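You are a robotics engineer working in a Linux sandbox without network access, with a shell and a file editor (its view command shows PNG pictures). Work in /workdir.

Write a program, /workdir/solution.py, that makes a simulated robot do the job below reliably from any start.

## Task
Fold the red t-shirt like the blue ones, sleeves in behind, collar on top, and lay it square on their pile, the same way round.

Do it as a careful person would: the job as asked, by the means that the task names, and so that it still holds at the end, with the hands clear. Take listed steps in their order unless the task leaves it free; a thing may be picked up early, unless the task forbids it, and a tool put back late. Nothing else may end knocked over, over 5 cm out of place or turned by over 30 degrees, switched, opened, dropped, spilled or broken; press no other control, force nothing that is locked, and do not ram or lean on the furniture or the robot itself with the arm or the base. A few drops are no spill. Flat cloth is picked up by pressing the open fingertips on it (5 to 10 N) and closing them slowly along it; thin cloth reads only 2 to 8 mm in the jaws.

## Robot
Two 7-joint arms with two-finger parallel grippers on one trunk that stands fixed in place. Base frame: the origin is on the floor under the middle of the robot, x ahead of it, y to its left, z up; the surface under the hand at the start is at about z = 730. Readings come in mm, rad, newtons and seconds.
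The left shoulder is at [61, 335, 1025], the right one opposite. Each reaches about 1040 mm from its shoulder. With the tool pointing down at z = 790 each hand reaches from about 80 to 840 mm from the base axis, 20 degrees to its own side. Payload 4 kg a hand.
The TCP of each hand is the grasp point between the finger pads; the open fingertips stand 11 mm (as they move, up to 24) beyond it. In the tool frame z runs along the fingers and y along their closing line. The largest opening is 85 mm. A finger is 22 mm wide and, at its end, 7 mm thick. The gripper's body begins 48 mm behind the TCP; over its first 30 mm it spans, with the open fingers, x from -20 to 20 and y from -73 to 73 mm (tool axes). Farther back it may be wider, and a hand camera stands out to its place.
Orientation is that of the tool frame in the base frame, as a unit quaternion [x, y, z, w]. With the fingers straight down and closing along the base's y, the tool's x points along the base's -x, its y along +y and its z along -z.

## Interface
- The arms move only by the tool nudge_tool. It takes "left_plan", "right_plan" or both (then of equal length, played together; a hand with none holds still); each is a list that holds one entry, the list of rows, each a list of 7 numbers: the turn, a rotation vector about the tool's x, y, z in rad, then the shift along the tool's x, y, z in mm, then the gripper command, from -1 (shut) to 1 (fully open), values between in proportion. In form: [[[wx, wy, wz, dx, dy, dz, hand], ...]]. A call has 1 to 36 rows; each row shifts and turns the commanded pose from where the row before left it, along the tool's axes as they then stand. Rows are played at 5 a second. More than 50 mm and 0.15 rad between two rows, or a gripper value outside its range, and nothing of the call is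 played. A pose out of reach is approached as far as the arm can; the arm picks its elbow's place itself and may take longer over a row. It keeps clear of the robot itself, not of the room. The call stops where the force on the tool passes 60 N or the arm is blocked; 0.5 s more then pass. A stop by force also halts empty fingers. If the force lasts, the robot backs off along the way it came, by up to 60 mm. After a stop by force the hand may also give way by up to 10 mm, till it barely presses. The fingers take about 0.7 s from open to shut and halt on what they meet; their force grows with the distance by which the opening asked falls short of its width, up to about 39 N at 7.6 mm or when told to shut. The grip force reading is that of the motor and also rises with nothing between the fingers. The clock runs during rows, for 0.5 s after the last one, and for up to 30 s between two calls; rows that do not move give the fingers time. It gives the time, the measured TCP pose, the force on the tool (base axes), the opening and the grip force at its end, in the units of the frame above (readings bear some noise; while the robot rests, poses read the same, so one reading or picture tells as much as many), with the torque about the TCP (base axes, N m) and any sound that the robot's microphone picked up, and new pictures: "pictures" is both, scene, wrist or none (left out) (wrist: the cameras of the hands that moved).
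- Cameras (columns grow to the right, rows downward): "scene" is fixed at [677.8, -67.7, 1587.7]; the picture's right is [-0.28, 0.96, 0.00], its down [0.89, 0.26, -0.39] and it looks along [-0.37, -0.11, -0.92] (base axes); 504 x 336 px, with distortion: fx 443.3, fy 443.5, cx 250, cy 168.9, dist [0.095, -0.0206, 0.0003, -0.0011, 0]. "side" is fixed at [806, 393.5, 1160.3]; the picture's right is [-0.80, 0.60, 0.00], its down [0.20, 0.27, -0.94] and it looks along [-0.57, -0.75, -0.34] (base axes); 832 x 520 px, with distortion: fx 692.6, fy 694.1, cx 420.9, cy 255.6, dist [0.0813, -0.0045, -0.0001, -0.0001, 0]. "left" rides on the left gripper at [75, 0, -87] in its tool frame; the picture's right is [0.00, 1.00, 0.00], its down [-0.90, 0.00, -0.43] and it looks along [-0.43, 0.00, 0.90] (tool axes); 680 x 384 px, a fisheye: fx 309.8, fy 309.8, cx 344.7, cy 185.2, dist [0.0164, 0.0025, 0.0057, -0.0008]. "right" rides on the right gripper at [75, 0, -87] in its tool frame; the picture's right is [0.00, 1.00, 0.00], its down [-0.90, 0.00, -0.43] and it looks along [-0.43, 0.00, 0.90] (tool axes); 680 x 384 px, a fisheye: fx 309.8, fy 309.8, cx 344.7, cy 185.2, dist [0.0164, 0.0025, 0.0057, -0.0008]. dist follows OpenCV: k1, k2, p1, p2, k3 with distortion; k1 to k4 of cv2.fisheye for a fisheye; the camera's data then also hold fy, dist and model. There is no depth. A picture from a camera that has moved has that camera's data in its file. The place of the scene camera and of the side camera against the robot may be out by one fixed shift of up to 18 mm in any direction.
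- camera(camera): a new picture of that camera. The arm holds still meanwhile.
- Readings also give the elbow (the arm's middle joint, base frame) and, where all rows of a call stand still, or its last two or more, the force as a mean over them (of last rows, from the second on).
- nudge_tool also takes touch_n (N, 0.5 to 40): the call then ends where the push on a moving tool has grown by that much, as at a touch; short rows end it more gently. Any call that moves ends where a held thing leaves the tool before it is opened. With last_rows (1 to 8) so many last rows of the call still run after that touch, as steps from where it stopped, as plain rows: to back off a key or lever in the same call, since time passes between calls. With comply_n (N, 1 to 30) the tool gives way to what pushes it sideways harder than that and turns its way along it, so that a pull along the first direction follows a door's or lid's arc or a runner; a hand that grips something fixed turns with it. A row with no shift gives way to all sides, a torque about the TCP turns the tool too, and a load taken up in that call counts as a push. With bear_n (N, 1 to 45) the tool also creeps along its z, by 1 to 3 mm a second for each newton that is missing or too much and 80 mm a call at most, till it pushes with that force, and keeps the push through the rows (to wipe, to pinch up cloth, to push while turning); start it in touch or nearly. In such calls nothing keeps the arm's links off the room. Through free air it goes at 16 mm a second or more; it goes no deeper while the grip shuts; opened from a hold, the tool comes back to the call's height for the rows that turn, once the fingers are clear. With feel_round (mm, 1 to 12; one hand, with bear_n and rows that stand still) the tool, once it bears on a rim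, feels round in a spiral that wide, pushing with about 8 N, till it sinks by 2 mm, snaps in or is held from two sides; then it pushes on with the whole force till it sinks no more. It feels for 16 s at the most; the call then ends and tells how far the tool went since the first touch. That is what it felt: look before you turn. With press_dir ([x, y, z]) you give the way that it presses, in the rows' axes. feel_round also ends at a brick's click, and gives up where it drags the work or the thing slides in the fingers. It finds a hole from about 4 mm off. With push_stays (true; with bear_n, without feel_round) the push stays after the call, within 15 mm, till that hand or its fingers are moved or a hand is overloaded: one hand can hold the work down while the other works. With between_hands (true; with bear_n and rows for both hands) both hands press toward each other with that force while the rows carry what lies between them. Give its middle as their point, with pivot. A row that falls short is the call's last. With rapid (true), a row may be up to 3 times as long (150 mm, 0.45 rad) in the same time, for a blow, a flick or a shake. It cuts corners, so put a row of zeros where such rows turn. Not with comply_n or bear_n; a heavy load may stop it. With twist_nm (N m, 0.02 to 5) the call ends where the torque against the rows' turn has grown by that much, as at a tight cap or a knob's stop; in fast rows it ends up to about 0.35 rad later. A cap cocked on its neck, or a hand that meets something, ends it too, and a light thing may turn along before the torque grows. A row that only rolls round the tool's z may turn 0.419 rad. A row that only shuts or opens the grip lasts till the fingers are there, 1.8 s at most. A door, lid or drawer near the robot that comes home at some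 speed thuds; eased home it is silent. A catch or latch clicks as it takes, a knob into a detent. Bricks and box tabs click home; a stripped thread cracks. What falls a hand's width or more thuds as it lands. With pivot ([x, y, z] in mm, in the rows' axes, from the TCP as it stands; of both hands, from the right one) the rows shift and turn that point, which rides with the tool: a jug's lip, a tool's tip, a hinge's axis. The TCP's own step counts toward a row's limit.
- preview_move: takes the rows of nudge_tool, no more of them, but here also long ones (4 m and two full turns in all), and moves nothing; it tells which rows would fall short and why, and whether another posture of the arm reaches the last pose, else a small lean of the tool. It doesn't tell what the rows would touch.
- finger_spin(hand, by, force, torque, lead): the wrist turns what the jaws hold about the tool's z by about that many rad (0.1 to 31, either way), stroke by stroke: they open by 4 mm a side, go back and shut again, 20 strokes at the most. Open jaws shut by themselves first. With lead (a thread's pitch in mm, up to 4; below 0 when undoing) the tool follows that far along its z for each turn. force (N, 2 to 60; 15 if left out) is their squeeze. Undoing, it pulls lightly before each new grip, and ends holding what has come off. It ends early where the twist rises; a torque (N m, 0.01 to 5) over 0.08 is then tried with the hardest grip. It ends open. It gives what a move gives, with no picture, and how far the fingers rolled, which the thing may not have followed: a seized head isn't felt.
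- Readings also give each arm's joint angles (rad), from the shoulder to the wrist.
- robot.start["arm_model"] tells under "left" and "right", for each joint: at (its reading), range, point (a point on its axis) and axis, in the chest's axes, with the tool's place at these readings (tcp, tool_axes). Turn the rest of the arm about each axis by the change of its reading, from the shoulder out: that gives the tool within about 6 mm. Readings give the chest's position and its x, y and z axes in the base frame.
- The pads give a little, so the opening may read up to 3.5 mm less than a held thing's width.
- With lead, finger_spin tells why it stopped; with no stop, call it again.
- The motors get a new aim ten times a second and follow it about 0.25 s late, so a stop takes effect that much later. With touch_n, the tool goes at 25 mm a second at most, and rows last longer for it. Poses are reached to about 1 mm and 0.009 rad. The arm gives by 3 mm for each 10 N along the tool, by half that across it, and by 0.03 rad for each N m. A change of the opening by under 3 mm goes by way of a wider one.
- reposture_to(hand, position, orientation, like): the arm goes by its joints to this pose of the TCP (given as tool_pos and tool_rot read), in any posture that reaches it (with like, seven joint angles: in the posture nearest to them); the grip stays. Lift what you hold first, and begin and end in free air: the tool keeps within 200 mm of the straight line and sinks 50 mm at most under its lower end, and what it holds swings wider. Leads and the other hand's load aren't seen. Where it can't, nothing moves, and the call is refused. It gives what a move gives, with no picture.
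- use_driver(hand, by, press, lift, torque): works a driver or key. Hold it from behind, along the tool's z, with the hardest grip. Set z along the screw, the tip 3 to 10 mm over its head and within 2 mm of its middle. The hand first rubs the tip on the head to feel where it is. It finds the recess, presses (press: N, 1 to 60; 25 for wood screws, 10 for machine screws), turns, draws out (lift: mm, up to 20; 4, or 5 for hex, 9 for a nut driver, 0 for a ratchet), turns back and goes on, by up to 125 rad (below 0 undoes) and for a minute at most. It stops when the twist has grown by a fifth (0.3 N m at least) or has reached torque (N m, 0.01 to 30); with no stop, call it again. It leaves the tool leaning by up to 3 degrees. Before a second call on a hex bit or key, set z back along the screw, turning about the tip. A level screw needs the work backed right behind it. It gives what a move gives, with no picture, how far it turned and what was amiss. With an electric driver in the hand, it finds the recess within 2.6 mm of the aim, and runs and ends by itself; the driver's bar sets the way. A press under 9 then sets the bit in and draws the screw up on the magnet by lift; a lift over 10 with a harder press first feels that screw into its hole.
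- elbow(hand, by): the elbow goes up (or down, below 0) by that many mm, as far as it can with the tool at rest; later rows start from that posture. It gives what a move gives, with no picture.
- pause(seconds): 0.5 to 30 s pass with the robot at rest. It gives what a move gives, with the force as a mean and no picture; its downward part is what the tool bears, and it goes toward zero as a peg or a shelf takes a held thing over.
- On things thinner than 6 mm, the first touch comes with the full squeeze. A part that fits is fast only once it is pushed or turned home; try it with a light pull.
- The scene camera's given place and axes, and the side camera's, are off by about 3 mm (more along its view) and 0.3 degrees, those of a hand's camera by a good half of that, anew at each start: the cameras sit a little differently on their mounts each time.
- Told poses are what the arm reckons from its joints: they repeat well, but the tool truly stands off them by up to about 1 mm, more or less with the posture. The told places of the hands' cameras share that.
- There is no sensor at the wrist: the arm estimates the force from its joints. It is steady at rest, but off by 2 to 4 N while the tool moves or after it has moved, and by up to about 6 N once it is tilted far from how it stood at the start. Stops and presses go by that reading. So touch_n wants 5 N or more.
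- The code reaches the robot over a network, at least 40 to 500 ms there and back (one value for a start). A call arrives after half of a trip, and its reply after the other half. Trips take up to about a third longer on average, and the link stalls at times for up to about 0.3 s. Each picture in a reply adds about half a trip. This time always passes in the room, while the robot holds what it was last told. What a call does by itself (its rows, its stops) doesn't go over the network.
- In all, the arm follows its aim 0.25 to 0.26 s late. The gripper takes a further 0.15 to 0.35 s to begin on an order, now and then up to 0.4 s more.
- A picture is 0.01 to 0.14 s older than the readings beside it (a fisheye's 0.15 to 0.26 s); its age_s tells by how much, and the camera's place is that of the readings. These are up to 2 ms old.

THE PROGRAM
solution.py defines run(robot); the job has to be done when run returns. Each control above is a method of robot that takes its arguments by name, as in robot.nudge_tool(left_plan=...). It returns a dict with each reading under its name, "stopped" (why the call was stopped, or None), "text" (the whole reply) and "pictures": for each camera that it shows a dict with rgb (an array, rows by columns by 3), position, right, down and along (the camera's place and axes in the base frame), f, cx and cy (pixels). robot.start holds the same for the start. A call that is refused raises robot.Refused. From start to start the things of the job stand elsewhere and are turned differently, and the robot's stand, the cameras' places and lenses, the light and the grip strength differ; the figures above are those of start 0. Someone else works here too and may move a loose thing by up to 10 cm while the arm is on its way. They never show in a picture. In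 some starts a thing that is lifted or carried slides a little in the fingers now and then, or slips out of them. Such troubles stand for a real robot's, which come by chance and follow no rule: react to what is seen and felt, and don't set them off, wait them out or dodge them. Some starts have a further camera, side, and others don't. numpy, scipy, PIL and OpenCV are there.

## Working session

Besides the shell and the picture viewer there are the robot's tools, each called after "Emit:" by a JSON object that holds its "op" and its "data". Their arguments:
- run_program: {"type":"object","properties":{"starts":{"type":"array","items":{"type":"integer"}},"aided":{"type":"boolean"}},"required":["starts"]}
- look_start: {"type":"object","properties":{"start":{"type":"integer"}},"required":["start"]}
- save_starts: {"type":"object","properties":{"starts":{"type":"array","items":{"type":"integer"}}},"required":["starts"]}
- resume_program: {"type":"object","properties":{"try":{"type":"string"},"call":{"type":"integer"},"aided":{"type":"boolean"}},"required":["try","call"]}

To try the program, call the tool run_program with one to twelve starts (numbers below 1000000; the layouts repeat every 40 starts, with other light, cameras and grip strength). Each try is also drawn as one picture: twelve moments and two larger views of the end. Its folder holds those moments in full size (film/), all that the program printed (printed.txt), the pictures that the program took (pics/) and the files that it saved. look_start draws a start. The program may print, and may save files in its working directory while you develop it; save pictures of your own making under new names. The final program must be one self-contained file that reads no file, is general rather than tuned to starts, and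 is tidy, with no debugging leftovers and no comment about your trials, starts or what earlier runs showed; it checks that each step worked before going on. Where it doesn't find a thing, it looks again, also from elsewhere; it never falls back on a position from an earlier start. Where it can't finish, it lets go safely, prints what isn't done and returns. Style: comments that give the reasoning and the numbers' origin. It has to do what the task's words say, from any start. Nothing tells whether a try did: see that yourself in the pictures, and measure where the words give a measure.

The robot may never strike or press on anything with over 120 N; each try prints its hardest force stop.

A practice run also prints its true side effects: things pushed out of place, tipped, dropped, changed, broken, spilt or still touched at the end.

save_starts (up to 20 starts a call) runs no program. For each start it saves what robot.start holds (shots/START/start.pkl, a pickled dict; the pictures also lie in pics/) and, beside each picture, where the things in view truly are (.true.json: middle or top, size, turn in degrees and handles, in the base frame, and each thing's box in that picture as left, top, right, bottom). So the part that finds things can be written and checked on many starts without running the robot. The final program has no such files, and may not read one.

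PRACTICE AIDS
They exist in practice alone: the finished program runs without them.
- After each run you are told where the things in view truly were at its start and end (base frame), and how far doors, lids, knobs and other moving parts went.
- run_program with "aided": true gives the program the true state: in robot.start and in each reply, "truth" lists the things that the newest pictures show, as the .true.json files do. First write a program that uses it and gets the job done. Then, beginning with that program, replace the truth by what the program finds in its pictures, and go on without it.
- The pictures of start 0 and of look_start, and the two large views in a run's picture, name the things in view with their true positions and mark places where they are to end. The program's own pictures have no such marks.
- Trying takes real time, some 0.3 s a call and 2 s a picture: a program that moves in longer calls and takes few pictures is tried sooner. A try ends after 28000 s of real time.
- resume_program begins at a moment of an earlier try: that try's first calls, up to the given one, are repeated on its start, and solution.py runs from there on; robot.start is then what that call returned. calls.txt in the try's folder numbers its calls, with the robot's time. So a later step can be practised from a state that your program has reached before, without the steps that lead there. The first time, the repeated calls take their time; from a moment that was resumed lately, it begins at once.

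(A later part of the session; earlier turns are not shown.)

```bash
cd /workdir; cat src/a_head.py src/b_arms.py
```

```text
"""Fold the red t-shirt like the blue ones and lay it on their pile.

Cloth never quite does as told, so the program is a loop: look at the bench, see how far the
shirt has come, and take the one step that fits.

    crumpled          -> open it out: hang it by its corners till one side lies flat
    one side flat     -> back up: turn it over;  print up: fold it lengthwise, sleeves behind
    a neat strip      -> fold it across, hem behind
    a neat packet     -> lay it on the pile
    on the pile       -> lay the end that is most off anew, or finish

Places and directions on the bench are complex numbers, x + iy of the base frame. Heights count
from the bench top. Lengths are in mm and angles in degrees.
"""
from collections import namedtuple

import cv2
import numpy as np
from scipy.optimize import minimize
from scipy.spatial import cKDTree
from scipy.spatial.transform import Rotation
import time  #DEV
_log = open("log.txt", "w"); _t0 = time.time()  #DEV
def note(*a): print(*[np.round(v, 1) if isinstance(v, (float, complex, np.ndarray, np.floating)) else v for v in a], file=_log, flush=True)  #DEV


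class Setback(Exception):
    """A step did not work. The hands let go, and the loop looks again."""


def toward(degrees):
    return np.exp(1j * np.radians(degrees))


def angle(z):
    return np.degrees(np.angle(z))


def unit(z):
    return z / (np.abs(z) + 1e-9)


def xy(z):
    return np.stack([np.real(z), np.imag(z)], -1)


def nearest_turn(degrees, to):
    return to + (degrees - to + 180) % 360 - 180


# ---------------------------------------------------------------------------------------------
# The arms
# ---------------------------------------------------------------------------------------------
HANDS = ("left", "right")
BENCH_Z = 730.0
SHOULDER = {"left": 61 + 335j, "right": 61 - 335j}
SHOULDER_HEIGHT = 1025 - BENCH_Z
UPPER_ARM, FOREARM, WRIST_TO_TIP = 421.0, 314.0, 332.0      # from the robot's arm model
TIP = 22.0                                                  # nearly shut fingertips beyond the TCP
CAMERA = np.array([75.0, 0.0, -87.0 - TIP])                 # from the fingertips, in tool axes
OPEN = 85.0
PINCH, DEEP_PINCH = 35.0, 54.0      # openings that raise a ridge of the shirt's two plies, or of a folded one's eight

# A pose is an array of five: the fingertips' place and height, the way the camera stands out
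# from the hand (the fingers close across that), the way and angle by which the fingers lean out
# of the vertical, and the opening.
AT, HEIGHT, ROLL, LEAN, GAP = range(5)


def pose(at, height, roll, lean=0j, gap=0.0):
    return np.array([at, height, roll, lean, gap], complex)


def outward(hand, at):
    return unit(at - SHOULDER[hand])


def plain(hand, at, height, gap=0.0):
    """The arm's easiest pose at a place: the camera on the side away from the shoulder."""
    return pose(at, height, angle(outward(hand, at)), gap=gap)


def tool_frame(p):
    """The TCP's position and the tool's axes at a pose."""
    tilt = Rotation.from_rotvec([p[LEAN].imag, -p[LEAN].real, 0], degrees=True)
    axes = (tilt * Rotation.from_euler("z", p[ROLL].real, degrees=True)).as_matrix() @ np.diag([1.0, -1, -1])
    return np.array([p[AT].real, p[AT].imag, BENCH_Z + p[HEIGHT].real]) - TIP * axes[:, 2], axes


def arm_shape(hand, at, height, lean):
    """Elbow and wrist (from the shoulder) and the fingers' direction, with the elbow straight up."""
    tilt = np.radians(np.abs(lean))
    fingers = np.concatenate([xy(np.sin(tilt) * unit(lean)), -np.cos(tilt)[..., None]], -1)
    wrist = np.append(xy(at - SHOULDER[hand]), height - SHOULDER_HEIGHT) - WRIST_TO_TIP * fingers
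    far = np.linalg.norm(wrist, axis=-1, keepdims=True)
    along = wrist / far
    up = [0, 0, 1] - along * along[..., 2:]
    part = (far ** 2 + UPPER_ARM ** 2 - FOREARM ** 2) / (2 * far)
    rise = np.sqrt(np.maximum(UPPER_ARM ** 2 - part ** 2, 0))
    return part * along + rise * up / np.linalg.norm(up, axis=-1, keepdims=True), wrist, fingers


def in_reach(hand, at, height, lean):
    """Keeps 20 mm short of the stretched arm, and some degrees short of the elbow's and wrist's stops."""
    elbow, wrist, fingers = arm_shape(hand, at, height, np.asarray(lean))
    far = np.linalg.norm(wrist, axis=-1)
    bend = np.sum((wrist - elbow) * fingers, axis=-1) / FOREARM
    return (far > 270) & (far < UPPER_ARM + FOREARM - 20) & (bend > np.cos(np.radians(105)))


def lean_needed(hand, at, height, sideways=0.0):
    """The least outward lean with which the hand gets to a place; infinite if none will do."""
    leans = np.arange(-30.0, 125.0, 2.0)
    fine = in_reach(hand, at, height, (leans + 1j * sideways) * outward(hand, at))
    return leans[fine][0] if fine.any() else np.inf


def eye(hand, at, distance):
    """A pose whose camera looks at a place from as steeply above as the arm can manage."""
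    out = outward(hand, at)
    for lean in range(19, 86, 3):
        # The camera looks 25 degrees back. The place is put 6 above the picture's middle: the fingers hide its foot.
        sight = tool_frame(pose(0, 0, 0, (lean - 19) * out))[1][:, 2]
        tips = -distance * sight - tool_frame(pose(0, 0, angle(out), lean * out))[1] @ CAMERA
        p = pose(at + complex(*tips[:2]), tips[2], angle(out), lean * out, OPEN)
        if in_reach(hand, p[AT], tips[2], p[LEAN]):
            break
    return p


class Arms:
    """Moves the hands through poses, and raises Setback if they don't get there."""

    def __init__(self, robot):
        self.robot, self.reading = robot, robot.start
        self.gap = {h: OPEN if self.opening(h) > 20 else 0.0 for h in HANDS}
        self.pinched = dict.fromkeys(HANDS, PINCH)
        self.cleared = lambda p: p      # the nearest pose that is clear of the room, once that is known

    def opening(self, hand):
        return self.reading[hand + "_opening"]

    def holds(self, hand):
        """Cloth reads 2 to 8 mm in the jaws, and empty jaws read 0."""
        return self.gap[hand] == 0 and self.opening(hand) > 0.8

    def frame(self, hand):
        return (np.array(self.reading[hand + "_tool_pos"], float),
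                Rotation.from_quat(self.reading[hand + "_tool_rot"]).as_matrix())

    def pose(self, hand, up=0.0, gap=None):
        """The hand's present pose, or that pose raised or with another opening."""
        tcp, axes = self.frame(hand)
        tips = tcp + TIP * axes[:, 2]
        at = complex(*tips[:2])
        lean = np.degrees(np.arccos(np.clip(-axes[2, 2], -1, 1))) * unit(complex(*axes[:2, 2]))
        side = tool_frame(pose(0, 0, 0, lean))[1].T @ axes[:, 0]
        roll = nearest_turn(-angle(complex(*side[:2])), angle(outward(hand, at)))
        return pose(at, tips[2] - BENCH_Z + up, roll, lean, self.gap[hand] if gap is None else gap)

    def call(self, control, **arguments):
        try:
            self.reading = getattr(self.robot, control)(**arguments)
        except self.robot.Refused as why:
            raise Setback(f"{control} was refused: {why}")
        self.info(control)  #DEV
        if self.reading["stopped"]:
            raise Setback(f"a move was stopped: {self.reading['stopped']}")
    def info(self, tag):  #DEV
        r = self.reading; self.n = getattr(self, "n", 0) + 1  #DEV
        note(f"  #{self.n} {tag[:5]} t={r['time']} real={time.time()-_t0:.0f}", *[f"{h[0].upper()}({p[AT].real:.0f},{p[AT].imag:.0f},{p[HEIGHT].real:.0f}) r{p[ROLL].real:.0f} l{abs(p[LEAN]):.0f} o{r[h+'_opening']} F{np.linalg.norm(r[h+'_ft_force']):.0f} sw{self.swing(h):.0f}" for h in HANDS for p in [self.pose(h)]], f"ey{r['right_elbow'][1]:.0f}")  #DEV
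        for l in r["text"].split("\n"):  #DEV
            if not l.split(":")[0].strip().endswith(("time", "_pos", "_rot", "_force", "_torque", "_opening", " angles", "_elbow", "tool's z of", "chest position", "mean force", "chest axes", "taken")): note("     >", l[:240])  #DEV
        for t in r.get("truth") or []:  #DEV
            if "red t" in t["name"] and r.get("pictures"): note("     truth", np.array(t["own_corners"] + [t["neck"]], int).tolist(), t["lies_open"], t["top_z"])  #DEV

    def move(self, *legs, step=45.0, settle=0, **options):
        """Go through legs, each a pose by hand, in rows of `step` mm, then stand for `settle` rows."""
        hands = [h for h in HANDS if any(h in leg for leg in legs)]
        path = [np.array([self.pose(h) for h in hands])]
        for leg in legs:
            goal = np.array([leg.get(h, p) for h, p in zip(hands, path[-1])])
            change = np.abs(goal - path[-1])
            rows = max(1, np.hypot(change[:, AT], change[:, HEIGHT]).max() / leg.get("step", step),
                       change[:, ROLL].max() / 7)
            path += list(np.linspace(path[-1], goal, int(np.ceil(rows)) + 1)[1:])
        path = np.array(path)
        for i, hand in enumerate(hands):
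            self.lean_to_reach(hand, path[:, i])
            path[1:, i] = [self.cleared(p) for p in path[1:, i]]
        # A row may shift 50 mm and turn 8.6 degrees; longer ones are split.
        fine = []
        for a, b in zip(path, path[1:]):
            change = np.abs(b - a)
            rows = max(1, np.hypot(change[:, AT], change[:, HEIGHT]).max() / 46,
                       np.hypot(change[:, ROLL] + change[:, LEAN] * np.abs(a[:, LEAN]) / 200, change[:, LEAN]).max() / 8.2)
            fine += list(np.linspace(a, b, int(np.ceil(rows)) + 1)[1:])
        self.play(hands, fine + fine[-1:] * settle, **options)

    @staticmethod
    def lean_to_reach(hand, track):
        """Lean a track's poses outward where the arm needs it, beginning early: 4 degrees a row."""
        out = outward(hand, track[:, AT])
        lean = track[:, LEAN] / out
        need = np.array([lean_needed(hand, p[AT], p[HEIGHT].real, own.imag) for p, own in zip(track, lean)])
        need[0] = min(need[0], lean[0].real)
        if np.isinf(need).any():
            raise Setback(f"the {hand} hand cannot reach that far")
        row = np.arange(len(need))
        need = np.max(need - 4 * np.abs(row[:, None] - row), axis=1)
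        track[1:, LEAN] += (np.maximum(need - lean.real, 0) * out)[1:]

    def play(self, hands, path, pictures=None, **options):
        """Play one pose by hand and row, 36 rows a call."""
        for first in range(0, len(path), 36):
            part, plans = np.array(path[first:first + 36]), {}
            for i, hand in enumerate(hands):
                (tcp, axes), rows = self.frame(hand), []
                for p in part[:, i]:
                    to, to_axes = tool_frame(p)
                    turn = Rotation.from_matrix(axes.T @ to_axes).as_rotvec()
                    turn *= min(1, 0.149 / (np.linalg.norm(turn) + 1e-9))
                    grip = np.clip(2 * p[GAP].real / OPEN - 1, -1, 1)
                    rows.append([float(v) for v in (*turn, *axes.T @ (to - tcp), grip)])
                    tcp, axes = to, axes @ Rotation.from_rotvec(turn).as_matrix()
                plans[hand + "_plan"] = [rows]
                self.gap[hand] = part[-1, i, GAP].real
            if pictures and first + 36 >= len(path):
                plans["pictures"] = pictures
            self.call("nudge_tool", **plans, **options)
            # A row that falls short ends the call without a stop, so compare the poses.
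            for hand, p in zip(hands, part[-1]):
                if "bear_n" not in options and np.linalg.norm(self.frame(hand)[0] - tool_frame(p)[0]) > 25:
                    raise Setback(f"the {hand} hand did not get to its place")

    def swing(self, hand):
        """By how many mm the elbow stands off its place straight up."""
        p = self.pose(hand)
        upright = arm_shape(hand, p[AT], p[HEIGHT].real, np.asarray(p[LEAN]))[0]
        shoulder = np.append(xy(SHOULDER[hand]), BENCH_Z + SHOULDER_HEIGHT)
        return np.linalg.norm(self.reading[hand + "_elbow"] - shoulder - upright)

    def stand_upright(self, hand, p):
        """Go to a pose by the joints, elbow straight up: so it is clear of the wall and the other arm."""
        elbow, wrist, fingers = arm_shape(hand, p[AT], p[HEIGHT].real, np.asarray(p[LEAN]))
        upper, fore = elbow / UPPER_ARM, (wrist - elbow) / FOREARM
        base = np.arctan2(wrist[1], wrist[0]) * (-1 if hand == "left" else 1)
        bends = np.arccos(np.clip([upper[2], upper @ fore, fore @ fingers], -1, 1))
        tcp, axes = tool_frame(p)
        self.call("reposture_to", hand=hand, position=tcp.tolist(),
                  orientation=Rotation.from_matrix(axes).as_quat().tolist(),
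                  like=[float(v) for v in (base, bends[0], 0, bends[1], 0, bends[2], 0)])

    def look(self, poses):
        """Pictures from the hands' cameras at these poses, taken at rest."""
        self.move(poses, settle=2, pictures="wrist")
        return [self.reading["pictures"][h] for h in poses]

    def pinch(self, spots, others=None, width=PINCH):
        """Pinch up the cloth at a pose by hand: press the open fingertips on it and shut them slowly."""
        hands = [h for h in HANDS if h in spots]
        self.pinched.update(dict.fromkeys(hands, width))

        def over(height):
            return {h: p + pose(0, height, 0, gap=width) for h, p in spots.items()}
        self.move({**(others or {}), **over(150)}, over(15), settle=1)
        # Under bear_n the hands sink by themselves, 3 mm a row or more, till they press.
        sinking = round(max((self.pose(h) - spots[h])[HEIGHT].real for h in hands) / 3)
        path = []
        for row, gap in enumerate([width] * sinking + list(np.linspace(width, 0, round(width / 6) + 1)[1:]) + [0, 0]):
            # Rows that only shut the grip would hurry it; a wiggle of under a millimetre keeps them slow.
            wiggle = 0.7 * (-1) ** row * (row >= sinking)
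            path.append([p + pose(wiggle * toward(p[ROLL].real), 0, 0) for p in (self.pose(h, gap=gap) for h in hands)])
        self.play(hands, path, bear_n=8)
        self.check_hold(*hands)

    def tighten(self):
        """Draw the hands apart, 8 mm at a time, till the cloth between them pulls; give their distance then."""
        poses = [self.pose(h) for h in HANDS]
        line, pulls = poses[0][AT] - poses[1][AT], []
        for spread in range(8, 100, 8):
            self.move({h: p + pose(end * spread * unit(line), 0, 0) for h, p, end in zip(HANDS, poses, (0.5, -0.5))}, settle=3)
            self.check_hold(*HANDS)
            force = np.subtract(self.reading["right_ft_force"], self.reading["left_ft_force"])
            pulls.append((complex(*force[:2]) / unit(line)).real / 2)
            note("   TIGHT", abs(line) + spread, round(pulls[-1], 2) * 10)  #DEV
            # The readings are offset by some newtons, but alike in all steps; they scatter by about one.
            if pulls[-1] - min(pulls) > 2.8:
                break
        return abs(line) + spread

    def check_hold(self, *hands):
        for hand in hands:
            if not self.holds(hand):
                raise Setback(f"the {hand} hand holds no cloth")

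    def release(self, *hands):
        """Open no wider than the pinch, lest the fingers push the cloth, and rise clear of it."""
        self.move(*({h: self.pose(h, up, self.pinched[h] - 3) for h in hands} for up in (0, 130)))
```

```bash
cd /workdir; cat src/c_see.py
```

```text
# ---------------------------------------------------------------------------------------------
# Seeing
# ---------------------------------------------------------------------------------------------
CELL = 2.0          # mm a pixel of the view from above: about what a hand camera resolves from 550 mm
CLOTH = 3.0         # the height of a shirt lying flat
BLUR = 6.0          # red cloth shows so much farther out than blue cloth of the same size
FOLDED = 20.0       # the height of a folded shirt's outline

# The right half of the open gripper in its own camera's picture: columns from the middle, rows.
OWN_FINGER = np.array([(103, 226), (130, 226), (172, 280), (195, 297), (243, 293), (258, 315), (292, 384),
                       (0, 384), (0, 364), (64, 364), (100, 380), (124, 342), (96, 272)])


def disc(radius):
    size = 2 * int(radius / CELL) + 1
    return cv2.getStructuringElement(cv2.MORPH_ELLIPSE, (size, size))


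def seen_from(picture, places, heights):
    """A fisheye picture's colours at these places, as parts of the bench's white, and their weights."""
    colour = np.log(cv2.GaussianBlur(picture["rgb"].astype(np.float32), (0, 0), 0.6) + 4)
    white = (colour[..., 1] > np.percentile(colour[..., 1], 80)) & (np.abs(colour[..., 0] - colour[..., 1]) < 0.25)
    colour = np.exp(colour - np.median(colour[white], axis=0)).astype(np.float32)

    ray = np.dstack([places.real, places.imag, BENCH_Z + heights]) - picture["position"]
    across = ray @ picture["right"] + 1j * (ray @ picture["down"])
    off_axis = np.arctan2(np.abs(across), ray @ picture["along"])
    pixel = unit(across) * off_axis * np.polyval([*picture["dist"][::-1], 1], off_axis ** 2)
    pixel[off_axis > 1.1] = -9
    column = (picture["cx"] + picture["f"] * pixel.real).astype(np.float32)
    row = (picture["cy"] + picture["fy"] * pixel.imag).astype(np.float32)

    free = np.ones(colour.shape[:2], np.uint8)
    for side in (1, -1):
        cv2.fillPoly(free, [np.int32(OWN_FINGER * [side, 1] + [picture["cx"], 0])], 0)
    free = cv2.distanceTransform(np.pad(free, 1), cv2.DIST_L2, 3)[1:-1, 1:-1]
    # Steep and near views count most: there a fold's height shifts it least.
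    far = np.linalg.norm(ray, axis=-1)
    weight = np.clip(cv2.remap(free, column, row, cv2.INTER_LINEAR) / 12 - 0.15, 0, 1) ** 2
    return cv2.remap(colour, column, row, cv2.INTER_LINEAR), weight * (ray[..., 2] / far) ** 16 * (400 / far) ** 4


def largest_patch(mask):
    """A mask's largest piece, with its holes (the print) filled."""
    mask = cv2.morphologyEx(mask.astype(np.uint8), cv2.MORPH_OPEN, disc(2))
    mask = cv2.morphologyEx(mask, cv2.MORPH_CLOSE, disc(4))
    outlines = cv2.findContours(mask, cv2.RETR_EXTERNAL, cv2.CHAIN_APPROX_NONE)[0]
    patch = np.zeros_like(mask)
    if outlines:
        cv2.drawContours(patch, [max(outlines, key=cv2.contourArea)], 0, 1, cv2.FILLED)
    return patch > 0


class Box(namedtuple("Box", "middle way length width")):
    """A rectangle on the bench; `way` points along its length, to the collar where it has one."""

    @classmethod
    def around(cls, points):
        middle, (a, b), turn = cv2.minAreaRect(xy(points).astype(np.float32))
        return cls(complex(*middle), toward(turn if a > b else turn + 90), max(a, b), min(a, b))

    def facing(self, way):
        """The same rectangle, described from that one of its four directions which is nearest to `way`."""
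        quarters = round(angle(way / self.way) / 90)
        sizes = (self.width, self.length) if quarters % 2 else (self.length, self.width)
        return Box(self.middle, self.way * 1j ** quarters, *sizes)

    def at(self, own):
        return self.middle + self.way * own

    def local(self, at):
        return (at - self.middle) / self.way

    def outside(self, at):
        """How far places lie outside the rectangle; below 0 within it."""
        own = self.local(at)
        return np.maximum(np.abs(own.real) - self.length / 2, np.abs(own.imag) - self.width / 2)

    def corners(self):
        return self.at(np.array([a * self.length + b * self.width for a in (0.5, -0.5) for b in (0.5j, -0.5j)]))


class View:
    """The bench between two corners as from straight above, pieced together from pictures."""

    def __init__(self, pictures, low, high, surface=lambda at: np.zeros(at.shape)):
        self.places = np.arange(high.real, low.real, -CELL)[:, None] + 1j * np.arange(high.imag, low.imag, -CELL)
        heights = surface(self.places) + CLOTH
        colours, weights = map(np.array, zip(*(seen_from(p, self.places, heights) for p in pictures)))
        self.seen = weights.sum(0) > 0
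        colour = (colours * weights[..., None]).sum(0) / (weights.sum(0)[..., None] + 1e-30)
        colour[~self.seen] = 1
        self.colour = colour  #DEV
        self.bright = colour[..., 1].astype(np.float32)
        # Log ratios to green don't change in a shadow. The red cloth reads about 0.55 and 0.15,
        # the blue -0.25 and 0.3; the bounds lie halfway to the bench's white.
        reddish, bluish = np.log(colour[..., 0] / colour[..., 1]), np.log(colour[..., 2] / colour[..., 1])
        self.tint = np.hypot(reddish, bluish)
        # A raised fold shows at another place in each picture, so only what is red in all good ones counts.
        agreed = np.all((colours[..., 0] > np.exp(0.27) * colours[..., 1]) | (weights <= 0.02 * weights.max(0)), axis=0)
        self.red = largest_patch(agreed & (reddish > 0.27) & (bluish > -0.03))
        self.any_blue = (reddish < -0.05) & (bluish - reddish > 0.27)
        self.blue = largest_patch(self.any_blue)

    def shows_shirt(self):
        """Even balled up, the shirt covers more than a square of 150 mm."""
        return self.red.sum() * CELL ** 2 > 150 ** 2

    def dark_lines(self):
        """How much darker than their surroundings narrow things are, from 0 to 1."""
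        return 1 - self.bright / cv2.morphologyEx(self.bright, cv2.MORPH_CLOSE, np.ones((21, 21)))

    def rim(self):
        """The red cloth's outline, where it is not merely the end of the pictures, and its outward normals."""
        outlines = cv2.findContours(self.red.astype(np.uint8), cv2.RETR_EXTERNAL, cv2.CHAIN_APPROX_NONE)[0]
        if not outlines:
            raise Setback("the red shirt was not seen")
        cells = tuple(max(outlines, key=len)[:, 0, ::-1].T)
        points = sum(np.roll(self.places[cells], k) for k in range(-2, 3)) / 5
        sense = np.sign(np.sum((points.conjugate() * np.roll(points, -1)).imag))
        normals = -1j * sense * unit(np.roll(points, -5) - np.roll(points, 5))
        true = cv2.erode(self.seen.astype(np.uint8), disc(6))[cells] > 0
        return points[true], normals[true]

    def rim_along(self, at, way):
        """Where the red cloth ends, going from a place on it along `way`."""
        own = (self.rim()[0] - at) / way
        ahead = own.real[(np.abs(own.imag) < 5) & (own.real > 0)]
        if not ahead.size:
            raise Setback("an edge of the shirt was not seen")
        return at + way * ahead.min()

    def print_on(self, cloth, near=None):
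        """The middle of the shirts' round white print on this cloth, and what part of its ring shows."""
        inner = cv2.erode(cloth.astype(np.uint8), disc(6)) > 0
        if not inner.any():
            return 0j, 0.0
        pale = inner & (self.bright > 1.25 * np.median(self.bright[inner])) & (self.tint < 0.6 * np.median(self.tint[inner]))
        ring = np.abs(np.hypot(*np.mgrid[-32:33, -32:33]) * CELL - PRINT_RADIUS) < 4
        shows = cv2.filter2D(cv2.dilate(pale.astype(np.float32), disc(2)), -1, ring / ring.sum(), borderType=cv2.BORDER_CONSTANT)
        if near is not None:
            shows *= np.abs(self.places - near) < 35
        best = shows > 0.9 * shows.max()
        return (self.places[best].mean(), shows.max()) if best.any() else (0j, 0.0)
    def keep(self, name, marks=(), dots=()):  #DEV
        im = np.clip(self.colour[..., ::-1] * 220, 0, 255).astype(np.uint8); hi = self.places[0, 0]  #DEV
        px = lambda z: (int((hi.imag - z.imag) / CELL), int((hi.real - z.real) / CELL))  #DEV
        for z in dots: cv2.circle(im, px(z), 1, (0, 255, 255), -1)  #DEV
        for z in marks: cv2.circle(im, px(z), 5, (0, 255, 0), 2)  #DEV
        View.count = getattr(View, "count", 0) + 1  #DEV
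        cv2.imwrite(f"top_{View.count:02d}{name}_{int(hi.real)}_{int(hi.imag)}.png", im)  #DEV


class Bench:
    """The room there is to work in: the bench's edge, two walls, the pile, and others' things."""

    def __init__(self, arms):
        self.arms = arms
        for hand in HANDS:
            arms.stand_upright(hand, eye(hand, 400 + 1j * SHOULDER[hand].imag, 590))
        # Rows of pictures across all that the arms can reach; more rows if the first don't show both piles.
        pictures = []
        for row, x in enumerate((350, 740, 550, 220)):
            pictures += arms.look({h: eye(h, x + 1j * SHOULDER[h].imag, 590) for h in HANDS})
            view = View(pictures, 100 - 1150j, 1120 + 800j)
            if row > 0 and view.shows_shirt() and view.blue.sum() * CELL ** 2 > 200 ** 2:
                break
        else:
            raise Setback("the red shirt and the pile of blue ones were not both found")
        self.pile = Box.around(view.places[view.blue])
        self.pile_top = 30.0        # a first guess: two folded shirts
        self.find_edges(view)
        # Until a closer look, all is taken as free between the pile and a shirt's length from it.
        self.left = self.pile.corners().imag.max() + LENGTH
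        nearer = self.look_over()
        self.measure_pile(pictures + nearer, nearer[1::2])
        self.find_things(self.view(nearer))
        arms.cleared = self.cleared
        view.keep("wide", [self.near + 1j * self.right, self.back + 1j * self.left, *self.pile.corners()])  #DEV

    def find_edges(self, view):
        """The bench stands square to the robot. Floor shows before it, and a dark seam at each wall."""
        x, y = view.places[:, 0].real, view.places[0].imag
        pile = self.pile.corners()
        beside_pile = np.abs(y - pile.imag.max() - 330) < 220
        bench = (view.seen & (view.tint < 0.15) & (view.bright > 0.5)) | view.red
        self.near = x[(bench[:, beside_pile].mean(axis=1) < 0.5) & (x < self.pile.middle.real)].max(initial=x.min())
        dark = view.dark_lines()
        self.back = x[np.argmax(np.median(dark[:, beside_pile], axis=1) * (x > pile.real.max()))]
        on_bench = (x > self.near) & (x < self.back)
        self.right = y[np.argmax(np.percentile(dark[on_bench], 30, axis=0) * (y < self.pile.middle.imag))]

    def surface(self, at):
        """The height of what lies under the red shirt at these places."""
        return np.where(self.pile.outside(at) < 0, self.pile_top, 0.0)

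    def cleared(self, p):
        """A pose, raised where the fingers would meet the pile, and leaned where the gripper would meet the side wall."""
        # At the pile's height the fingers span 90 by 22 mm, and more if they lean.
        across = 1j * toward(p[ROLL].real)
        fingers = p[AT] + np.array([26 * across, -26 * across, -0.6 * p[LEAN]])
        floor = self.pile_top + 15 if self.pile.outside(fingers).min() < 20 else 0.0
        # The knuckles stand out by up to 73 mm, 70 mm above the fingertips.
        lack = self.right + 77 - p[AT].imag
        sideways = min(p[LEAN].imag, -np.degrees(np.arcsin(min(lack / 70, 0.6)))) if lack > 0 else p[LEAN].imag
        return pose(p[AT], max(p[HEIGHT].real, floor), p[ROLL], complex(p[LEAN].real, sideways), p[GAP])

    def view(self, pictures):
        return View(pictures, complex(self.near - 60, self.right), complex(self.back, self.left + 160), self.surface)

    def pile_view(self, pictures, height):
        """The pile and what lies round it, all taken to be at one height."""
        return View(pictures, self.pile.middle - 340 - 340j, self.pile.middle + 340 + 340j, lambda at: np.full(at.shape, height))

    def look_over(self):
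        """Left and right pictures in turn. The right ones are from over the pile, where its sides don't show."""
        near, far = ({"left": eye("left", complex(self.near + x, self.pile.middle.imag + 500), 520),
                      "right": eye("right", self.pile.middle + ahead, 520)} for x, ahead in ((170, -130), (500, 180)))
        # The hand that has come farther over to the other's side withdraws first.
        off = sum(self.arms.pose(h)[AT].imag - near[h][AT].imag for h in HANDS)
        for hand in HANDS[::-1 if off > 0 else 1]:
            if hand == "left":
                self.arms.move({hand: near[hand]})
            # So near its shoulder, the right arm would swing its elbow into the wall unless it went by its joints.
            if hand == "right" or self.arms.swing(hand) > 50:
                self.arms.stand_upright(hand, near[hand])
        return self.arms.look(near) + self.arms.look(far)

    def survey(self):
        """Views of the whole place of work and of the pile's top; notes where the pile now is."""
        pictures = self.look_over()
        self.follow_pile(self.pile_view(pictures[1::2], self.pile_top))
        top = self.pile_view(pictures[1::2], self.pile_top + FOLDED)
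        # If the shirt doesn't show, look again from other places: by the bench's edge, and farther to the left.
        for x in (self.near, self.near + 450):
            view = self.view(pictures)
            if view.shows_shirt():
                return view, top
            pictures += self.arms.look({"left": eye("left", complex(x, self.left), 560),
                                        "right": eye("right", complex(max(x, 400), self.left - 520), 560)})
        return self.view(pictures), top

    def measure_pile(self, pictures, from_above):
        """The lines of sight to the pile's print meet at the height of its top."""
        sights = []
        for picture in pictures:
            view = self.pile_view([picture], self.pile_top)
            at, shows = view.print_on(view.seen & (self.pile.outside(view.places) < -25))
            if shows > 0.6:
                x, y, z = picture["position"]
                sights.append((at, (complex(x, y) - at) / (z - BENCH_Z - self.pile_top)))
        if not sights:
            raise Setback("the print on the pile was not seen")
        at, slope = np.array(sights).T
        slope -= slope.mean()
        self.pile_top -= np.sum(at * slope.conj()).real / (np.sum(np.abs(slope) ** 2) + 0.01)
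        view = self.pile_view(from_above, self.pile_top)
        box = Box.around(view.places[view.blue])
        # The print lies below the middle of a folded shirt, away from the collar.
        self.pile = box._replace(way=-box.way * np.sign(box.local(at.mean()).real))
        note("pile measured", self.pile.middle, angle(self.pile.way), box.length, box.width, "top", self.pile_top, "sights", len(sights))  #DEV

    def follow_pile(self, view):
        """Note where the pile lies; if it is half covered, shift it by the least that leaves no blue outside and no bench inside."""
        if view.blue.sum() * CELL ** 2 > 0.8 * self.pile.length * self.pile.width:
            box = Box.around(view.places[view.blue]).facing(self.pile.way)
            if max(abs(box.length - self.pile.length), abs(box.width - self.pile.width)) < 10:
                self.pile = self.pile._replace(middle=box.middle, way=box.way)
                note("pile", self.pile.middle, angle(self.pile.way), "direct")  #DEV
                return
        cloth = cv2.dilate((largest_patch(view.red | view.any_blue) | view.red | view.blue).astype(np.uint8), disc(6)) > 0
        blue = view.places[cv2.erode(view.any_blue.astype(np.uint8), disc(4)) > 0][::3]
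        bare = view.places[view.seen & ~cloth][::3]

        def shifted(change):
            return self.pile._replace(middle=self.pile.middle + complex(*change[:2]), way=self.pile.way * toward(change[2] / 3))

        def misfit(change):
            box = shifted(change)
            # Beside the collar, bench shows 35 mm deep within the box, and a little at its round corners.
            body = box._replace(middle=box.at(-15), length=box.length - 30)
            return (np.clip(box.outside(blue), 0, 120).sum() + np.clip(-8 - body.outside(bare), 0, 120).sum()
                    + 25 * np.linalg.norm(change))
        self.pile = shifted(minimize(misfit, np.zeros(3), method="Nelder-Mead",
                                     options={"initial_simplex": 10 * np.eye(4, 3, -1), "xatol": 0.5, "fatol": 5}).x)
        note("pile", self.pile.middle, angle(self.pile.way))  #DEV

    def find_things(self, view):
        """Whatever is tinted or dark on the bench, and is no shirt, must not be brushed."""
        at = view.places
        shirts = cv2.dilate(view.red.astype(np.uint8), disc(50)) > 0
        things = ((view.tint > 0.17) | (view.dark_lines() > 0.25)) & ~shirts & (at.imag > self.pile.corners().imag.max() + 60)
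        things &= (at.real > self.near + 20) & (at.real < self.back - 40)
        things = cv2.morphologyEx(things.astype(np.uint8), cv2.MORPH_OPEN, disc(2)) > 0
        self.things = at[things]
        self.left = self.things.imag.min(initial=self.pile.corners().imag.max() + 700)
        note("bench near", self.near, "back", self.back, "right", self.right, "left", self.left)  #DEV
```

```bash
cd /workdir; cat src/d_shirt.py
```

```text
# ---------------------------------------------------------------------------------------------
# The shirt
# ---------------------------------------------------------------------------------------------
# Half of its outline, measured on the shirt lying flat, in its own frame: the real part runs up
# to the top of the shoulders, the imaginary part out from the middle line. Each name is that of
# the edge which begins at the point.
OUTLINE = [("hem", -655 + 0j), ("side", -655 + 240j), ("armpit", -258 + 240j), ("cuff", -270 + 289j),
           ("sleeve", -145 + 363j), ("shoulder", -52 + 207j), ("neck", 78j), (None, -20 + 0j)]
LENGTH, HEM_CORNER, SHOULDER_END = 655.0, -655 + 240j, -52 + 207j
PRINT, PRINT_RADIUS = -235.0, 56.0      # the round print, which only the front has


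def outline_samples():
    """Points 8 mm apart round the whole outline, their outward normals, and their edges' names."""
    points, normals, names = [], [], []
    for (name, a), (_, b) in zip(OUTLINE, OUTLINE[1:]):
        count = round(abs(b - a) / 8)
        points += [a + (b - a) * (k + 0.5) / count for k in range(count)]
        normals += [1j * unit(b - a)] * count
        names += [name] * count
    return np.append(points, np.conj(points)), np.append(normals, np.conj(normals)), np.array(names * 2)


POINTS, NORMALS, EDGES = outline_samples()
# Any straight fold looks like the side or the hem, but hardly anything like the notch of the armpit.
WORTH = np.select([np.isin(EDGES, ("side", "hem")), EDGES == "armpit"], [0.5, 3], 1)


def own_points(side):
    """The outline's points, mirrored so that those of the left (1) or right (-1) side have a positive imaginary part."""
    return POINTS if side > 0 else POINTS.conj()


class Match(namedtuple("Match", "origin way gaps")):
    """The flat shirt's outline laid over a view, with the gap from each of its points to the cloth's rim."""

    @property
    def score(self):
        """One side lying flat from the neck to the hem scores about 115."""
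        return WORTH @ np.clip((26 - self.gaps) / 18, 0, 1)

    def at(self, own, side=1):
        """The place of a point of the shirt, on its side to the left (1) or right (-1) of `way`."""
        return self.origin + self.way * (own if side > 0 else np.conj(own))

    def shows(self, side, *edges):
        """The part of these edges that lies about flat."""
        return np.mean(self.gaps[np.isin(EDGES, edges) & (own_points(side).imag > 0)] < 26)

    def shoulder_hold(self, side):
        """The own point, as near the shoulder's end as the edge lies flat, to take this side up by; or None."""
        own = own_points(side)
        edge = np.flatnonzero(np.isin(EDGES, ("sleeve", "shoulder")) & (own.imag > 0))
        flat = edge[np.convolve(self.gaps[edge] < 14, np.ones(7), "same") > 5.5]
        if not flat.size:
            return None
        best = flat[np.argmin(np.abs(own[flat] - SHOULDER_END))] % (len(POINTS) // 2)
        return POINTS[best] - 20 * NORMALS[best]


class Rim:
    """The cloth's rim in a view. Any part of it may be a fold instead of an edge of the shirt."""

    def __init__(self, view):
        self.view = view
        self.points, self.normals = view.rim()
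        self.tree = cKDTree(np.c_[xy(self.points), 25 * xy(self.normals)])

    def fit(self, origin, way, part=True, within=(40, 40, 30, 30, 24, 24, 24)):
        """Draw the outline, or a part of it, onto the rim by least squares, heeding ever nearer points only."""
        for bound in within:
            points, facing = origin + way * POINTS, way * NORMALS
            gaps, nearest = self.tree.query(np.c_[xy(points), 25 * xy(facing)])
            found = (gaps < bound) & part
            if found.sum() < 8:
                break
            points, facing = points[found], facing[found]
            centre = points.mean()
            effect = np.c_[xy(facing), ((points - centre).conj() * facing).imag / 200]
            error = ((self.points[nearest[found]] - points) * facing.conj()).real
            dx, dy, arc = np.linalg.solve(effect.T @ effect + 0.3 * np.eye(3), effect.T @ error)
            turn = np.exp(1j * arc / 200)
            origin, way = centre + (origin - centre) * turn + complex(dx, dy), way * turn
        return Match(origin, way, gaps)

    def match(self, expected):
        """The whole outline's best fit; one with the collar about toward `expected` is preferred."""
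        # Each pair of a rim point and an outline point votes for a turn and a place of the shirt's middle.
        way = self.normals[::4, None] / NORMALS
        middle = self.points[::4, None] - way * (POINTS + LENGTH / 2)
        votes = np.stack([angle(way) / 6, middle.real / 24, middle.imag / 24], -1).reshape(-1, 3).round()
        guesses, counts = np.unique(votes, axis=0, return_counts=True)
        matches = [self.fit(24 * complex(x, y) + toward(6 * turn) * LENGTH / 2, toward(6 * turn))
                   for turn, x, y in guesses[np.argsort(-counts)[:120]]]
        # Crumpled cloth draws in, so little of it lies outside the true outline; and a print shows where that has it.
        cloth = self.view.places[self.view.red][::37]
        mark, shows = self.view.print_on(self.view.red)

        def merit(match):
            own = (cloth - match.origin) / match.way
            nearest = np.abs(own[:, None] - POINTS).argmin(axis=1)
            outside = np.mean(((own - POINTS[nearest]) / NORMALS[nearest]).real > 25)
            return (match.score - 80 * outside + 25 * (shows > 0.4 and abs(match.at(PRINT) - mark) < 50)
                    + 12 * (abs(angle(match.way / expected)) < 22))
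        return max(matches, key=merit)

    def fold_line(self, match, side, fold):
        """Where the line `fold` mm beside the middle line meets the shoulder and the hem; None if they don't lie flat.

        The cloth lies a little drawn in and askew, so each end is measured from the edges next to it.
        """
        collar = np.isin(EDGES, ("neck", "shoulder")) & (own_points(side).imag > 0)
        neck = self.fit(match.origin, match.way, collar, (40, 30, 22, 16, 16))
        outward = 1j * side * match.way
        try:
            upper = self.view.rim_along(neck.at(-120 + 1j * fold, side), neck.way)
            inner = match.at(120 - LENGTH + 1j * fold, side)
            edge = self.view.rim_along(inner, outward)
            # Between the side edge and the line some 14 mm of cloth don't show: they lie in the edge's curve and in ripples.
            lower = self.view.rim_along(edge - outward * (HEM_CORNER.imag - fold - 14), -match.way)
        except Setback:
            return None
        off = (lower - match.at(-LENGTH + 1j * fold, side)) / match.way
        note("   fold line: neck flat", 100 * np.mean(neck.gaps[collar] < 14), "lower off", off)  #DEV
        flat = np.mean(neck.gaps[collar] < 14) > 0.7 and -45 < off.real < 75 and abs(off.imag) < 60
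        return (upper, lower) if flat else None


class Tip(namedtuple("Tip", "at inward")):
    """A tip of the cloth's rim, and the way into the cloth from there."""

    @classmethod
    def of(cls, view, at):
        return cls(at, unit(view.places[view.red & (np.abs(view.places - at) < 30)].mean() - at))

    def within(self, depth):
        return self.at + depth * self.inward


def tips_of(view):
    """The rim's tips: the sharpest first, and of two alike the one nearer the right hand."""
    rim, _ = view.rim()
    # A square corner covers a quarter of a circle round its tip, a straight edge a half.
    cover = cKDTree(xy(view.places[view.red])).query_ball_point(xy(rim), 40, return_length=True) * CELL ** 2 / (np.pi * 40 ** 2)
    tips = []
    for point in rim[np.argsort(cover + 0.0007 * rim.real + 0.0003 * rim.imag)]:
        if all(abs(point - other) > 70 for other in tips):
            tips.append(point)
    return [Tip.of(view, tip) for tip in tips[:12]]


class Folded:
    """The measures of the red shirt, taken as lying folded with its collar about toward `way`."""

    def __init__(self, view, way):
        cloth = view.places[view.red]
        self.box = box = Box.around(cloth).facing(way)
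        mark, self.print_shows = view.print_on(view.red)
        # A pleat or a tucked-in collar shortens the way from the collar to the print.
        self.print_off = box.local(mark) - (box.length / 2 + PRINT)
        # What sticks out pushes a side of the box away from the cloth's edge. The shoulders slope, and don't count.
        own = box.local(cloth)
        rows = [own.imag[np.abs(own.real - x) < 3] for x in np.linspace(15 - box.length / 2, box.length / 2 - 65, 21)]
        columns = [own.real[np.abs(own.imag - y) < 3] for y in np.linspace(-0.4, 0.4, 21) * box.width]
        gaps = ([box.width / 2 - row.max(initial=0) for row in rows], [box.width / 2 + row.min(initial=0) for row in rows],
                [box.length / 2 + column.min(initial=0) for column in columns])
        self.sticks_out = np.median(gaps, axis=1).max()
        note("SEE box", box.middle, angle(box.way), box.length, box.width, "sticks", np.median(gaps, axis=1), "print off", self.print_off, self.print_shows * 100)  #DEV

    def neat(self, width):
        """Whether it is of about this width, with straight sides and with the print in its place on top."""
        return (self.print_shows > 0.7 and abs(self.print_off.real) < 30 and abs(self.print_off.imag) < 27
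                and abs(self.box.width - width) < 26 and self.sticks_out < 18)

    def off_ends(self, outline):
        """How far the corners at the collar end, and those at the fold end, lie off an outline's."""
        return np.abs(xy((self.box.corners() - outline.corners()) / outline.way)).reshape(2, 4).max(axis=1)

    def misfit(self, outline):
        """The worst error, as a part of what is allowed: 25 mm in size and place, and 15 mm sticking out."""
        sizes = abs(self.box.length - outline.length), abs(self.box.width - outline.width)
        return max(*self.off_ends(outline) / 25, *np.divide(sizes, 25), self.sticks_out / 15,
                   abs(self.print_off.real) / 36, abs(self.print_off.imag) / 25, (1 - self.print_shows) / 0.25)
```

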